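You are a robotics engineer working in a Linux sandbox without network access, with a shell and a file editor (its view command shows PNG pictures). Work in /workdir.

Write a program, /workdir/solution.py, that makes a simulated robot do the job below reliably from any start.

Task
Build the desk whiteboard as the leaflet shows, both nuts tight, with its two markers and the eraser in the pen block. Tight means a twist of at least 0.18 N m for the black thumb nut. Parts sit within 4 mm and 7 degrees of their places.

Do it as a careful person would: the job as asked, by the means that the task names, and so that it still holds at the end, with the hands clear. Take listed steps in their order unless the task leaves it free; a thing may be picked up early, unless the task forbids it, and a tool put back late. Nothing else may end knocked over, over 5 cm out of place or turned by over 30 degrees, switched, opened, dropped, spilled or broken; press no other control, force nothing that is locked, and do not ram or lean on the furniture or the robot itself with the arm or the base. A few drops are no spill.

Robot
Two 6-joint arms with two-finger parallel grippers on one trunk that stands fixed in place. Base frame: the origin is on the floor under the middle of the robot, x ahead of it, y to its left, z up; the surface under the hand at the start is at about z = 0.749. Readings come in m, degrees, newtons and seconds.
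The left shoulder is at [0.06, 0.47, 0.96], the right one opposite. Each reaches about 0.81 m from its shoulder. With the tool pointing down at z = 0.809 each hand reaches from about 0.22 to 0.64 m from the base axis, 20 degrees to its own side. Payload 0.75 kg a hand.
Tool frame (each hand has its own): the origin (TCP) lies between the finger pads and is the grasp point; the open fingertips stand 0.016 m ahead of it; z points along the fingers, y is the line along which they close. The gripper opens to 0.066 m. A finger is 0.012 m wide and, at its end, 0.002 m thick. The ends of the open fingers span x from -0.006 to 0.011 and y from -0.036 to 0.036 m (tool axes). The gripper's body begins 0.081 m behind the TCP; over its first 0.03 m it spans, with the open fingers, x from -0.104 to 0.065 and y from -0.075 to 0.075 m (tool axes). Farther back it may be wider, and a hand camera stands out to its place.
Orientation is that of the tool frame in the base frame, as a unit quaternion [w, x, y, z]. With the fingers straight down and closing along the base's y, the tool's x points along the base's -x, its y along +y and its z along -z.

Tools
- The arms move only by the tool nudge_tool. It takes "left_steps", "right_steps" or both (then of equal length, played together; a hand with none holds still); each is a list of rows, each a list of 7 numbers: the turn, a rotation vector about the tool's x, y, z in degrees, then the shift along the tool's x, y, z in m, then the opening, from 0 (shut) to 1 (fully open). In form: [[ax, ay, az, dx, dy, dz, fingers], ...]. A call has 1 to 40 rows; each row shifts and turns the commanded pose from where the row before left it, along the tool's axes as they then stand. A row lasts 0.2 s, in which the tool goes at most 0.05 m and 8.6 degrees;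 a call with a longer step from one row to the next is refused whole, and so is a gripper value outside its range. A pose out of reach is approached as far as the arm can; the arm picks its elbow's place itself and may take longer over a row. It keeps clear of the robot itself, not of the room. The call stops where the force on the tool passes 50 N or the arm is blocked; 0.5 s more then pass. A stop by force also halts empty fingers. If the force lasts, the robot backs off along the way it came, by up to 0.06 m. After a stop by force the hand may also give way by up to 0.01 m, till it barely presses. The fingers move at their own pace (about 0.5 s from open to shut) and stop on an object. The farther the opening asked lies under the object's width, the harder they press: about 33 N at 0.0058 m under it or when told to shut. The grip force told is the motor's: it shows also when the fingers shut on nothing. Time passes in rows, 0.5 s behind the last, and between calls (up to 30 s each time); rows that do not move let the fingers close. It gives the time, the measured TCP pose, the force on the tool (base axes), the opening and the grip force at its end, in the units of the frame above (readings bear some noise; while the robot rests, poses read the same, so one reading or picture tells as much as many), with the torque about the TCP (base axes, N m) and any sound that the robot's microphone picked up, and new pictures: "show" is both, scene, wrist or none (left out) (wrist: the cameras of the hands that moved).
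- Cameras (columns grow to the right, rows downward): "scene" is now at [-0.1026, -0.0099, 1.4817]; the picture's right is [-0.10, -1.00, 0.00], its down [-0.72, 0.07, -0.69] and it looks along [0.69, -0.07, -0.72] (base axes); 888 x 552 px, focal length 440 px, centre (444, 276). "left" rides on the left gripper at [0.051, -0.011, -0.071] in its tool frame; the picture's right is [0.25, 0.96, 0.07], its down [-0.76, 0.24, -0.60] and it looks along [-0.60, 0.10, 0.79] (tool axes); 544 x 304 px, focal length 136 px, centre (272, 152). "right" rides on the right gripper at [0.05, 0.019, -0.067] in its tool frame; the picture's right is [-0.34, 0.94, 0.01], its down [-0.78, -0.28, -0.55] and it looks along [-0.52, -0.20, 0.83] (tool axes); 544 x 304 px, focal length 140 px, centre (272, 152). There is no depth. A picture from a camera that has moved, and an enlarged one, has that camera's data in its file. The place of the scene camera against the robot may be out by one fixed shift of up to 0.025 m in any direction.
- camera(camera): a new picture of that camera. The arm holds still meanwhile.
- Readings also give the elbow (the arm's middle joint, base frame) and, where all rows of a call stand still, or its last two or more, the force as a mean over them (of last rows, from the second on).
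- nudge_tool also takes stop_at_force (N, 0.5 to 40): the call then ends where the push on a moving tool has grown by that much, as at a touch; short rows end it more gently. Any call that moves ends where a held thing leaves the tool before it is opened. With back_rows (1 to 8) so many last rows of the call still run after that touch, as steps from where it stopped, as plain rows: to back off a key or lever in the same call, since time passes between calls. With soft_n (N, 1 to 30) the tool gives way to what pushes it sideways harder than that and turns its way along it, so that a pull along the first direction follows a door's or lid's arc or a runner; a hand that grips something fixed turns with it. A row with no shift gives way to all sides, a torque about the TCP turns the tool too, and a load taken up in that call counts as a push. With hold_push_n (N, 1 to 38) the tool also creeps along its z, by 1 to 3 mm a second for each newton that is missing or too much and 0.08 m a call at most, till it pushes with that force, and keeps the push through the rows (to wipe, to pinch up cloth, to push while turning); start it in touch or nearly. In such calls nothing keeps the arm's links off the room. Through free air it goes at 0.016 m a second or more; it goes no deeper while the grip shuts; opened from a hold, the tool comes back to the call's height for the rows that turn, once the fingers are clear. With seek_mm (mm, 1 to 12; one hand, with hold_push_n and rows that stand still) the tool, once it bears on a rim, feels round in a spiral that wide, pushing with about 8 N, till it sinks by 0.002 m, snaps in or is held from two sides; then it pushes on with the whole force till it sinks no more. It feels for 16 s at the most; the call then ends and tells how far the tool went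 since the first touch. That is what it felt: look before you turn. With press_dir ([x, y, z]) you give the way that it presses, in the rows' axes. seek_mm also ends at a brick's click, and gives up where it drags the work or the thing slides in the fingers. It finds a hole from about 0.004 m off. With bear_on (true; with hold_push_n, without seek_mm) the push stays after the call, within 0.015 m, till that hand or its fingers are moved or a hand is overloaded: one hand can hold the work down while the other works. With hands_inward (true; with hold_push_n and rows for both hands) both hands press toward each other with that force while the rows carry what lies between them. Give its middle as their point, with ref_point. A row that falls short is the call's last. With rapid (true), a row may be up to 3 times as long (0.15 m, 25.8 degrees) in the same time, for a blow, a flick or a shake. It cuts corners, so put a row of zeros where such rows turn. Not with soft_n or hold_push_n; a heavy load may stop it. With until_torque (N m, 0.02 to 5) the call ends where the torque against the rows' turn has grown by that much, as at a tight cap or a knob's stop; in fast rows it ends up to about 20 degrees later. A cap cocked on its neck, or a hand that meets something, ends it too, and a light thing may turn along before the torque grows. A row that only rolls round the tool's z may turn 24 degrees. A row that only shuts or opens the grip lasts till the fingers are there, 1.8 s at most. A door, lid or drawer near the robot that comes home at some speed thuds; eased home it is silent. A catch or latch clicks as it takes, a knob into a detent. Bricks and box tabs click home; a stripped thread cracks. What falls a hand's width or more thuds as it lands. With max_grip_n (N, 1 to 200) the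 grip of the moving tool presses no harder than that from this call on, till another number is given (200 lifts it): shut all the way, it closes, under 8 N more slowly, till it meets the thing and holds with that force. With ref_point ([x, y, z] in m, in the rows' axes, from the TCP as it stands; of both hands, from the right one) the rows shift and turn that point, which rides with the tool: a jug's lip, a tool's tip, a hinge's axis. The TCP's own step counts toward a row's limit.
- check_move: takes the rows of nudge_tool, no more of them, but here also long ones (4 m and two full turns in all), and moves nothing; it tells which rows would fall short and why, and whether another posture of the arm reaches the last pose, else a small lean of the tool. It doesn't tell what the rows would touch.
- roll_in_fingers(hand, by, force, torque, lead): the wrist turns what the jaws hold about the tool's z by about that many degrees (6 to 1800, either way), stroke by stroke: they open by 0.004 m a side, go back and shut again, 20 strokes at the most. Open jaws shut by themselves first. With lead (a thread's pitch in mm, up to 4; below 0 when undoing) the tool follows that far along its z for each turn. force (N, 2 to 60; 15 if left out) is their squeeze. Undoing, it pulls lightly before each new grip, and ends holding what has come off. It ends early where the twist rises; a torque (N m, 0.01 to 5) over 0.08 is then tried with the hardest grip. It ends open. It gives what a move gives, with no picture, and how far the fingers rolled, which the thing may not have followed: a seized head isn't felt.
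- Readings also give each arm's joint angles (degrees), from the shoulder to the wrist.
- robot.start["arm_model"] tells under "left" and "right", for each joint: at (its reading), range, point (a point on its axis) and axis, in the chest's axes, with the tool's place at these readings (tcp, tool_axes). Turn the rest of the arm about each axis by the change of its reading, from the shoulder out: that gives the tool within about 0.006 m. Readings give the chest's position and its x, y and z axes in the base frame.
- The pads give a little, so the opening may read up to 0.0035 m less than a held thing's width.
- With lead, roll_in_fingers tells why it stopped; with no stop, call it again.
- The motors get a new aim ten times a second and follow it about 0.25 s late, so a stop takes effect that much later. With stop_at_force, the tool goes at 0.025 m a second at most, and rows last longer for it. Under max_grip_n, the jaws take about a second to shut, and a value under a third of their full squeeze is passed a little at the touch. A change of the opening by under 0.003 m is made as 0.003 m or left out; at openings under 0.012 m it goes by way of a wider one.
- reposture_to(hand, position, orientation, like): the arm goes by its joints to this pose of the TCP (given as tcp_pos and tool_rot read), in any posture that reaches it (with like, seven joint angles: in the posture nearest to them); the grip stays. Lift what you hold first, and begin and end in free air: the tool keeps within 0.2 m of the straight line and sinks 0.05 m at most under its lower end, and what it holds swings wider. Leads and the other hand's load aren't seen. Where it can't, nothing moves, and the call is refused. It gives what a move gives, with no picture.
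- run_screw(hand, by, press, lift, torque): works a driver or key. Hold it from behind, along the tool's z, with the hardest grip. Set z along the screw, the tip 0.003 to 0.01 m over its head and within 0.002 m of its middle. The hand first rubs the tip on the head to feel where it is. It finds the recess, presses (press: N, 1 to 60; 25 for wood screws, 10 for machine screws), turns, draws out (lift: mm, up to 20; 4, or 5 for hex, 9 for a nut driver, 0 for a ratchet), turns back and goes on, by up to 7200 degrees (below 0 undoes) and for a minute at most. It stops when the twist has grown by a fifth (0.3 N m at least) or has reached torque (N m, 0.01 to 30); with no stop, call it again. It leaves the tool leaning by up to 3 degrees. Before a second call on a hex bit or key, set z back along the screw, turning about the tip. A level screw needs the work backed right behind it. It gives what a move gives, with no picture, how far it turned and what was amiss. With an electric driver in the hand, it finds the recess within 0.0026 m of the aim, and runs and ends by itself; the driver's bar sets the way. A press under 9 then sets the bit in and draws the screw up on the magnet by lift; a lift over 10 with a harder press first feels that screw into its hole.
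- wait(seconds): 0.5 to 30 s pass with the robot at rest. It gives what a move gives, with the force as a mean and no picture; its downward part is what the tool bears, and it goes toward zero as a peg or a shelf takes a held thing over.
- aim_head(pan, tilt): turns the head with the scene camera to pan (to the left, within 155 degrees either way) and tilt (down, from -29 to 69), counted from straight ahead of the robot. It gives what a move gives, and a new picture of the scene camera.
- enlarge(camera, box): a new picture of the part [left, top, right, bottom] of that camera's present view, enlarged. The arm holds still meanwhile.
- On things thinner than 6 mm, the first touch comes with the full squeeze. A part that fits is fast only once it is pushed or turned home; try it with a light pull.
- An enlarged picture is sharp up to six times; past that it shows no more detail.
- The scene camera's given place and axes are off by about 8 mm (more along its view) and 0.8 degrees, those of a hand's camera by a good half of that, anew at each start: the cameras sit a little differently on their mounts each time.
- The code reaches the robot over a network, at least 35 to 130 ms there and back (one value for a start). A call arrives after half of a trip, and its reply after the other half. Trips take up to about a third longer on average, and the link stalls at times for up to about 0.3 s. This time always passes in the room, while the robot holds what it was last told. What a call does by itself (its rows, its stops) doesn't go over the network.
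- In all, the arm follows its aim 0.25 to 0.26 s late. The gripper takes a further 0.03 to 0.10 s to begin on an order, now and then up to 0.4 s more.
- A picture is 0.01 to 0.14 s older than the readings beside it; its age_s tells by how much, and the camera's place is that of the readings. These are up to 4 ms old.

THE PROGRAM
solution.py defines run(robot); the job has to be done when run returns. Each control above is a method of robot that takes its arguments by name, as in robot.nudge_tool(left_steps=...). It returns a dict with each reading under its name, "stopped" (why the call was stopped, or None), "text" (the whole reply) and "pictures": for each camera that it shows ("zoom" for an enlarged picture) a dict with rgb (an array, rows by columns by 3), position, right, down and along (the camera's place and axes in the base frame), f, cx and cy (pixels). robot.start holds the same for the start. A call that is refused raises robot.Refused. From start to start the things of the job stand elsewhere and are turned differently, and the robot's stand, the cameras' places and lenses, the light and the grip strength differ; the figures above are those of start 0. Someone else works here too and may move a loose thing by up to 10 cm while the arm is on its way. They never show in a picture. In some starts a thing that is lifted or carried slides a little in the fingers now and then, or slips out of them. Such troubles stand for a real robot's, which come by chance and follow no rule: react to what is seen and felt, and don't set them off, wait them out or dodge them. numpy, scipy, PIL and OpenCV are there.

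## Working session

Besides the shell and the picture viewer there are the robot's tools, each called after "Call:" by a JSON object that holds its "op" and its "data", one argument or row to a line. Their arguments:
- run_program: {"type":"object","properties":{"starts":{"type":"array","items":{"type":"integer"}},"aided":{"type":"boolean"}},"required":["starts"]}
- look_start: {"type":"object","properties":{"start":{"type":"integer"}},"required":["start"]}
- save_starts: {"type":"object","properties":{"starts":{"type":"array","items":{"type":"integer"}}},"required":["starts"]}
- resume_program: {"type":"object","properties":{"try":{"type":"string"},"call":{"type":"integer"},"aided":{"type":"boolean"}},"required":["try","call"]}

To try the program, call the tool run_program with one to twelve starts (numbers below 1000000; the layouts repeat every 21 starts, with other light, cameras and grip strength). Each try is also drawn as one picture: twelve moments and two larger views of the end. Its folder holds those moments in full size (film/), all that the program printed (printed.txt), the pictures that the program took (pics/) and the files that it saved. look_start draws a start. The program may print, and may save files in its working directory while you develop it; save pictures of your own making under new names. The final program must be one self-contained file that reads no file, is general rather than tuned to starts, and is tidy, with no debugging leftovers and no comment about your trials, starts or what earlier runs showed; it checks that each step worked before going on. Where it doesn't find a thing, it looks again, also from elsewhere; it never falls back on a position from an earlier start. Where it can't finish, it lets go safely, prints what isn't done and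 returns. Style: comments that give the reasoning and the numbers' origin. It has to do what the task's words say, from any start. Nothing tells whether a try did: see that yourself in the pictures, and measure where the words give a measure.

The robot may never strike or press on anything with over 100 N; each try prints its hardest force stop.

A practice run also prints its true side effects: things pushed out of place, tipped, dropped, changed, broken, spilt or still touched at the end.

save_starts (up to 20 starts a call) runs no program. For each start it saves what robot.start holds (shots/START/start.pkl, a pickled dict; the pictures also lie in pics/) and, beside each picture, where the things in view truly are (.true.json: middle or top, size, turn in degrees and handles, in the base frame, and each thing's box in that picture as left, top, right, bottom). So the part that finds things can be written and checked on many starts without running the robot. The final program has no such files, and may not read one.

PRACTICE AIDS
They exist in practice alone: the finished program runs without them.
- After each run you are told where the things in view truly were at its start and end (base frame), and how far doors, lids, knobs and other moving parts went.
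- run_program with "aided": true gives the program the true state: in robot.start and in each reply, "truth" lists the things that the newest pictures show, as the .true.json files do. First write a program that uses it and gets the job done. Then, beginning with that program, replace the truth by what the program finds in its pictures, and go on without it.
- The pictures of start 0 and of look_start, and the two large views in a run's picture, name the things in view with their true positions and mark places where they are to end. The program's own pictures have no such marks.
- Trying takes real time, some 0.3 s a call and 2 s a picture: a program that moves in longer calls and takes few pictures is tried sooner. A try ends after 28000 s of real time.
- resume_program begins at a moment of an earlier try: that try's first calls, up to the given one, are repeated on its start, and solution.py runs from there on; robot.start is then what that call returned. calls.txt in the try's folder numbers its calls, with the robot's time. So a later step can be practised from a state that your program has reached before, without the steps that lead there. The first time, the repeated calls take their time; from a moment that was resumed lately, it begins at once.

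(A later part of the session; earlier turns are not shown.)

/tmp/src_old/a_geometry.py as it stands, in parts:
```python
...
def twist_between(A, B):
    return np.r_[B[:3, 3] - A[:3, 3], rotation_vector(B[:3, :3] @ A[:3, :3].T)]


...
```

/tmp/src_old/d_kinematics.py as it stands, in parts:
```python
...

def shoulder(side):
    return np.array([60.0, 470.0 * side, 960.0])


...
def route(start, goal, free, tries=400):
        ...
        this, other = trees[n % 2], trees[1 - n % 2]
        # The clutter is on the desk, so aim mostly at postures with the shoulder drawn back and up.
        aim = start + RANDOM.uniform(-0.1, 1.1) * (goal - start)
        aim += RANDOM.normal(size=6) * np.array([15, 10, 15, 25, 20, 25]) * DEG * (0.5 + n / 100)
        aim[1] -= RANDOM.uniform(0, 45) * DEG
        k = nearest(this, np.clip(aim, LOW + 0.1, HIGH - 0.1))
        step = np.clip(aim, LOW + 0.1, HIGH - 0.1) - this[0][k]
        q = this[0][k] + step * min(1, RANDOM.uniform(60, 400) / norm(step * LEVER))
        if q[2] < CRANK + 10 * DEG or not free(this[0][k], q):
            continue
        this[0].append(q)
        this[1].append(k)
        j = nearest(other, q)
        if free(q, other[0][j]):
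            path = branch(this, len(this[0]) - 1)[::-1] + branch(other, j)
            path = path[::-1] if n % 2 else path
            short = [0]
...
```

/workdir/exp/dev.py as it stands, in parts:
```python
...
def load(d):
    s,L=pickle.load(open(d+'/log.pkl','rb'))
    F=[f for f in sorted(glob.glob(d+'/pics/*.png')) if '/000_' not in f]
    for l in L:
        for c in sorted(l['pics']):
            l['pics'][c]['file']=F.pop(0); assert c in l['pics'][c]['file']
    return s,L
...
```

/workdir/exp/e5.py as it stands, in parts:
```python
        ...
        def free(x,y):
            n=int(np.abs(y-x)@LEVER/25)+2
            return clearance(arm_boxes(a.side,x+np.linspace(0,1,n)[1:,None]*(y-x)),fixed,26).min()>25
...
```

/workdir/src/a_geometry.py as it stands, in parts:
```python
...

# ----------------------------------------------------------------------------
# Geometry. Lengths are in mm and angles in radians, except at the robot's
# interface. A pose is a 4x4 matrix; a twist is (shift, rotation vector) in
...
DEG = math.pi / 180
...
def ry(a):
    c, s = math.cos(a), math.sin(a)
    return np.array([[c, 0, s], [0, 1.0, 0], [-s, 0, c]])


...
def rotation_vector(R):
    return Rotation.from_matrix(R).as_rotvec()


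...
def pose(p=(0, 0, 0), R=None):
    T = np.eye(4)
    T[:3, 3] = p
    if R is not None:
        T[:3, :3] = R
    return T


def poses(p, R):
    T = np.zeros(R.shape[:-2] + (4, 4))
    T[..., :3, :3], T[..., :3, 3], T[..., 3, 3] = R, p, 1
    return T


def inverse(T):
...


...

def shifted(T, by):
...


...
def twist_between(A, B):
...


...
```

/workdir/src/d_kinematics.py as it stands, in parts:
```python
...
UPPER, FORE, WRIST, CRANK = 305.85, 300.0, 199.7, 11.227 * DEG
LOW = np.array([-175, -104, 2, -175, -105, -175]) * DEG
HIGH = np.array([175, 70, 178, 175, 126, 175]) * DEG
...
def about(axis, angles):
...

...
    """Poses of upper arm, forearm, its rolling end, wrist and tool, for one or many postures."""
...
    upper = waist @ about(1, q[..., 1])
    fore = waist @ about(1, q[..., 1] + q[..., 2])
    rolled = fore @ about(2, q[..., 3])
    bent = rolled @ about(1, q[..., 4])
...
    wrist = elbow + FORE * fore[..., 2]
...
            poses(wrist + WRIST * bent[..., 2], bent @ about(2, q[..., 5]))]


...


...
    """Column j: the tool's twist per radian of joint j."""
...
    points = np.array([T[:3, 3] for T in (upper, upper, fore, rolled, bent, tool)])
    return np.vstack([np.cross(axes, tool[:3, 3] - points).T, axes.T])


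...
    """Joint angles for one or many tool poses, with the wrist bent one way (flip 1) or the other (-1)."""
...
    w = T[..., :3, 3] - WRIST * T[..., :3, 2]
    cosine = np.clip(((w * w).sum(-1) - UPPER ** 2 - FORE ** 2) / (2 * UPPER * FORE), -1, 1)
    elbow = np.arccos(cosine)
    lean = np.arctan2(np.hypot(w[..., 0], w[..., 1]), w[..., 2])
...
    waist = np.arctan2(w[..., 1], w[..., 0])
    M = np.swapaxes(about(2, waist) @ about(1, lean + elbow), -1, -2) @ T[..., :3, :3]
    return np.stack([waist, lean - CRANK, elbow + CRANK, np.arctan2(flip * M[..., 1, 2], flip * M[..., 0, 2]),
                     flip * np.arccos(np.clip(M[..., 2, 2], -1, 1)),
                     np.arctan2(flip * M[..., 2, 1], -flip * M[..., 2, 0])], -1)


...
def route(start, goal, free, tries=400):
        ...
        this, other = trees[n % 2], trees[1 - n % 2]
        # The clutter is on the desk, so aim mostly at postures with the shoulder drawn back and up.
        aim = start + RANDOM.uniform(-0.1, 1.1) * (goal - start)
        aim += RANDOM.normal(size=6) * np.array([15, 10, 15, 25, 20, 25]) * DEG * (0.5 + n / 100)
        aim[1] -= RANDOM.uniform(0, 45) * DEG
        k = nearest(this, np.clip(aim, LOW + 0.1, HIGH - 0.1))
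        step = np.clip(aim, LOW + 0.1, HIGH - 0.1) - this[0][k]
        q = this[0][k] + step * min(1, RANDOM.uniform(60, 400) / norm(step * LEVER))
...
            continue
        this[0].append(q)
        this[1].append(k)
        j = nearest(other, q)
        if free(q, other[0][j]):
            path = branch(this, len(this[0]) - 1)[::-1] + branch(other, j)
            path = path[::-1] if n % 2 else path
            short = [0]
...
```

```bash
cd /workdir && cp -r src /tmp/src_old && python3 - <<'EOF'
import re
s=open('src/d_kinematics.py').read()
a=s.index('def shoulder(side):');b=s.index('# ----------------------------------------------------------------------------\n# Room.')
s=s[:a]+'''def links(root, q):
    """Poses of upper arm, forearm, its rolling end, wrist and tool, for one or many postures."""
    waist = root[:3, :3] @ about(2, q[..., 0])
    upper = waist @ about(1, q[..., 1])
    fore = waist @ about(1, q[..., 1] + q[..., 2])
    rolled = fore @ about(2, q[..., 3])
    bent = rolled @ about(1, q[..., 4])
    elbow = root[:3, 3] + upper @ (UPPER * ry(CRANK)[:, 2])
    wrist = elbow + FORE * fore[..., 2]
    return [poses(root[:3, 3], upper), poses(elbow, fore), poses(wrist, rolled), poses(wrist, bent),
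            poses(wrist + WRIST * bent[..., 2], bent @ about(2, q[..., 5]))]


def forward(root, q):
    return links(root, q)[-1]


def joint_twists(root, q):
    """Column j: the tool's twist per radian of joint j."""
    upper, fore, rolled, bent, tool = links(root, q)
    axes = np.array([root[:3, 2], upper[:3, 1], fore[:3, 1], rolled[:3, 2], bent[:3, 1], tool[:3, 2]])
    points = np.array([T[:3, 3] for T in (upper, upper, fore, rolled, bent, tool)])
    return np.vstack([np.cross(axes, tool[:3, 3] - points).T, axes.T])


def backward(root, T, flip):
    """Joint angles for one or many tool poses, with the wrist bent one way (flip 1) or the other (-1)."""
    T = inverse(root) @ T
    w = T[..., :3, 3] - WRIST * T[..., :3, 2]
    cosine = np.clip(((w * w).sum(-1) - UPPER ** 2 - FORE ** 2) / (2 * UPPER * FORE), -1, 1)
    elbow = np.arccos(cosine)
    lean = np.arctan2(np.hypot(w[..., 0], w[..., 1]), w[..., 2])
    lean -= np.arctan2(FORE * np.sin(elbow), UPPER + FORE * cosine)
    waist = np.arctan2(w[..., 1], w[..., 0])
    M = np.swapaxes(about(2, waist) @ about(1, lean + elbow), -1, -2) @ T[..., :3, :3]
    return np.stack([waist, lean - CRANK, elbow + CRANK, np.arctan2(flip * M[..., 1, 2], flip * M[..., 0, 2]),
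                     flip * np.arccos(np.clip(M[..., 2, 2], -1, 1)),
                     np.arctan2(flip * M[..., 2, 1], -flip * M[..., 2, 0])], -1)


def reach(q):
    """How far the wrist is out from the waist's axis."""
    return UPPER * np.sin(q[..., 1] + CRANK) + FORE * np.sin(q[..., 1] + q[..., 2])


def slack(q):
    """Degrees to spare before a joint's end, a straight elbow or a wrist over the waist."""
    spare = np.minimum(q - LOW, HIGH - q).min(-1) / DEG
    return np.minimum(spare, np.minimum((q[..., 2] - CRANK) / DEG - 10, (reach(q) - 90) / 5))


def ease(q):
    """The same, for postures to work in: there the wrist may not be straight either."""
    return np.minimum(slack(q), np.abs(q[..., 4]) / DEG - 8)


'''+s[b:]
s=s.replace("if q[2] < CRANK + 10 * DEG or not free(this[0][k], q):","if ease(q) < 5 or not free(this[0][k], q):")
open('src/d_kinematics.py','w').write(s)
s=open('src/a_geometry.py').read()
s=s.replace('''def inverse(T):
    return pose(-T[:3, :3].T @ T[:3, 3], T[:3, :3].T)
''','''def poses(p, R):
    T = np.zeros(R.shape[:-2] + (4, 4))
    T[..., :3, :3], T[..., :3, 3], T[..., 3, 3] = R, p, 1
    return T


def inverse(T):
    return np.linalg.inv(T)
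''').replace('''def shifted(T, by):
    return pose(T[:3, 3] + by, T[:3, :3])
''','''def shifted(T, by):
    return poses(T[..., :3, 3] + by, T[..., :3, :3])
''').replace('''    return np.r_[B[:3, 3] - A[:3, 3], rotation_vector(B[:3, :3] @ A[:3, :3].T)]
''','''    turn = rotation_vector(B[..., :3, :3] @ np.swapaxes(A[..., :3, :3], -1, -2))
    return np.concatenate([B[..., :3, 3] - A[..., :3, 3], turn], -1)
''')
open('src/a_geometry.py','w').write(s)
s=open('src/d_kinematics.py').read()
s=s.replace('''def poses(p, R):
    T = np.zeros(R.shape[:-2] + (4, 4))
    T[..., :3, :3], T[..., :3, 3], T[..., 3, 3] = R, p, 1
    return T


''','')
open('src/d_kinematics.py','w').write(s)
EOF
python3 - <<'EOF'
import pickle,glob
s,L=pickle.load(open('/workdir/runs/010_start5/log.pkl','rb'))
for l in L[:12]:
    print(l['n'],l['name'],round(l['dt'],2),[k for k in l['r']][:6],{c:(p['f'],p['cx'],p['cy']) for c,p in l['pics'].items()})
print([l for l in L if l['name']=='enlarge'][0]['r']['text'])
print(s['pictures']['left'])
import cv2
print([cv2.imread(f).shape for f in sorted(glob.glob('/workdir/runs/010_start5/pics/*.png'))[:10]])
for t in s['truth']: print(t)
EOF
ls runs/010_start5 | head; sed -n 1,5p runs/010_start5/calls.txt
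```

```text
1 nudge_tool 2.67 ['stopped', 'text', 't', 'left_tcp_pos', 'left_tool_rot', 'left_ft_force'] {}
2 nudge_tool 2.9 ['stopped', 'text', 't', 'left_tcp_pos', 'left_tool_rot', 'left_ft_force'] {}
3 aim_head 2.08 ['stopped', 'text', 't', 'left_tcp_pos', 'left_tool_rot', 'left_ft_force'] {'scene': (422.8, 444.0, 276.0)}
4 enlarge 1.12 ['stopped', 'text', '1.70 times; it has an f, cx and cy of its own', 'truth'] {'zoom': (718.7, 449.8, 232.6)}
5 enlarge 0.85 ['stopped', 'text', '3.00 times; it has an f, cx and cy of its own', 'truth'] {'zoom': (1268.5, 732.3, 210.9)}
6 enlarge 0.62 ['stopped', 'text', '3.00 times; it has an f, cx and cy of its own', 'truth'] {'zoom': (1268.5, 171.3, 187.5)}
7 nudge_tool 3.7 ['stopped', 'text', 't', 'left_tcp_pos', 'left_tool_rot', 'left_ft_force'] {}
8 wait 0.94 ['stopped', 'text', 't', 'left_tcp_pos', 'left_tool_rot', 'left_ft_force'] {}
9 camera 0.81 ['stopped', 'text', 'taken', 'truth'] {'left': (129.8, 272.0, 152.0)}
10 enlarge 0.55 ['stopped', 'text', '2.00 times; it has an f, cx and cy of its own', 'truth'] {'zoom': (259.6, 272.0, 264.0)}
11 nudge_tool 4.5 ['stopped', 'text', 't', 'left_tcp_pos', 'left_tool_rot', 'left_ft_force'] {}
12 wait 1.15 ['stopped', 'text', 't', 'left_tcp_pos', 'left_tool_rot', 'left_ft_force'] {}
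1.70 times; it has an f, cx and cy of its own
{'position': array([0.2473, 0.1662, 1.1405]), 'right': array([-0.2261,  0.9671,  0.1166]), 'down': array([0.8371, 0.1317, 0.5311]), 'along': array([ 0.4982,  0.2177, -0.8392]), 'f': 129.8, 'cx': 272.0, 'cy': 152.0, 'age_s': 0.026}
[(304, 544, 3), (304, 544, 3), (552, 888, 3), (552, 888, 3), (552, 888, 3), (552, 888, 3), (552, 888, 3), (304, 544, 3), (304, 544, 3), (304, 544, 3)]
{'name': 'grooved post', 'centre': [0.592, 0.334, 0.859], 'size': [0.018, 0.018, 0.217], 'yaw': 176.0, 'tilt': 0, 'foot_top_z': [0.751, 0.967]}
{'name': 'grooved post', 'centre': [0.513, 0.339, 0.859], 'size': [0.018, 0.018, 0.217], 'yaw': 174.0, 'tilt': 0, 'foot_top_z': [0.751, 0.967]}
{'name': 'cross rail', 'centre': [0.488, 0.292, 0.768], 'size': [0.23, 0.014, 0.014], 'yaw': 180.0, 'tilt': 0, 'foot_top_z': [0.761, 0.774]}
{'name': 'cork strip', 'centre': [0.461, -0.273, 0.768], 'size': [0.23, 0.006, 0.035], 'yaw': -164.0, 'tilt': 0, 'foot_top_z': [0.751, 0.785]}
{'name': 'cross rail', 'centre': [0.486, 0.232, 0.768], 'size': [0.23, 0.014, 0.014], 'yaw': 1.0, 'tilt': 0, 'foot_top_z': [0.761, 0.774]}
{'name': 'white panel', 'centre': [0.451, -0.337, 0.803], 'size': [0.23, 0.006, 0.104], 'yaw': 176.0, 'tilt': 0, 'foot_top_z': [0.751, 0.855]}
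{'name': 'top bar', 'centre': [0.497, 0.182, 0.767], 'size': [0.27, 0.02, 0.012], 'yaw': -169.0, 'tilt': 0, 'foot_top_z': [0.761, 0.773]}
{'name': 'yellow sign', 'centre': [0.52, -0.297, 0.769], 'size': [0.089, 0.012, 0.036], 'yaw': 175.0, 'tilt': 0, 'foot_top_z': [0.751, 0.786]}
{'name': 'pen block', 'centre': [0.316, 0.042, 0.765], 'size': [0.198, 0.036, 0.028], 'yaw': -95.0, 'tilt': 0, 'foot_top_z': [0.751, 0.778]}
{'name': 'slim blue marker', 'centre': [0.369, 0.348, 0.81], 'size': [0.014, 0.014, 0.111], 'yaw': 80.0, 'tilt': 0, 'foot_top_z': [0.755, 0.866]}
{'name': 'slim red marker', 'centre': [0.434, 0.344, 0.81], 'size': [0.014, 0.014, 0.111], 'yaw': -84.0, 'tilt': 0, 'foot_top_z': [0.755, 0.866]}
{'name': 'green eraser', 'centre': [0.4, -0.131, 0.767], 'size': [0.059, 0.026, 0.032], 'yaw': -31.0, 'tilt': 0, 'foot_top_z': [0.751, 0.782]}
{'name': 'black thumb nut', 'centre': [0.48, -0.228, 0.758], 'size': [0.026, 0.026, 0.015], 'yaw': 9.0, 'tilt': 0, 'foot_top_z': [0.751, 0.766]}
{'name': 'black thumb nut', 'centre': [0.43, 0.092, 0.758], 'size': [0.026, 0.026, 0.015], 'yaw': 130.0, 'tilt': 0, 'foot_top_z': [0.751, 0.766]}
{'name': 'framing board', 'centre': [0.471, -0.006, 0.76], 'size': [0.753, 0.317, 0.037], 'yaw': -94.0, 'tilt': 0, 'foot_top_z': [0.742, 0.778]}
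{'name': 'memo board foot', 'centre': [0.531, -0.009, 0.772], 'size': [0.297, 0.129, 0.042], 'yaw': -94.0, 'tilt': 0, 'foot_top_z': [0.751, 0.792]}
calls.txt
film
film.png
log.pkl
pics
printed.txt
solution.py
1 3.1 s nudge_tool
2 6.5 s nudge_tool
3 7.7 s aim_head
4 7.8 s enlarge
5 7.9 s enlarge
```

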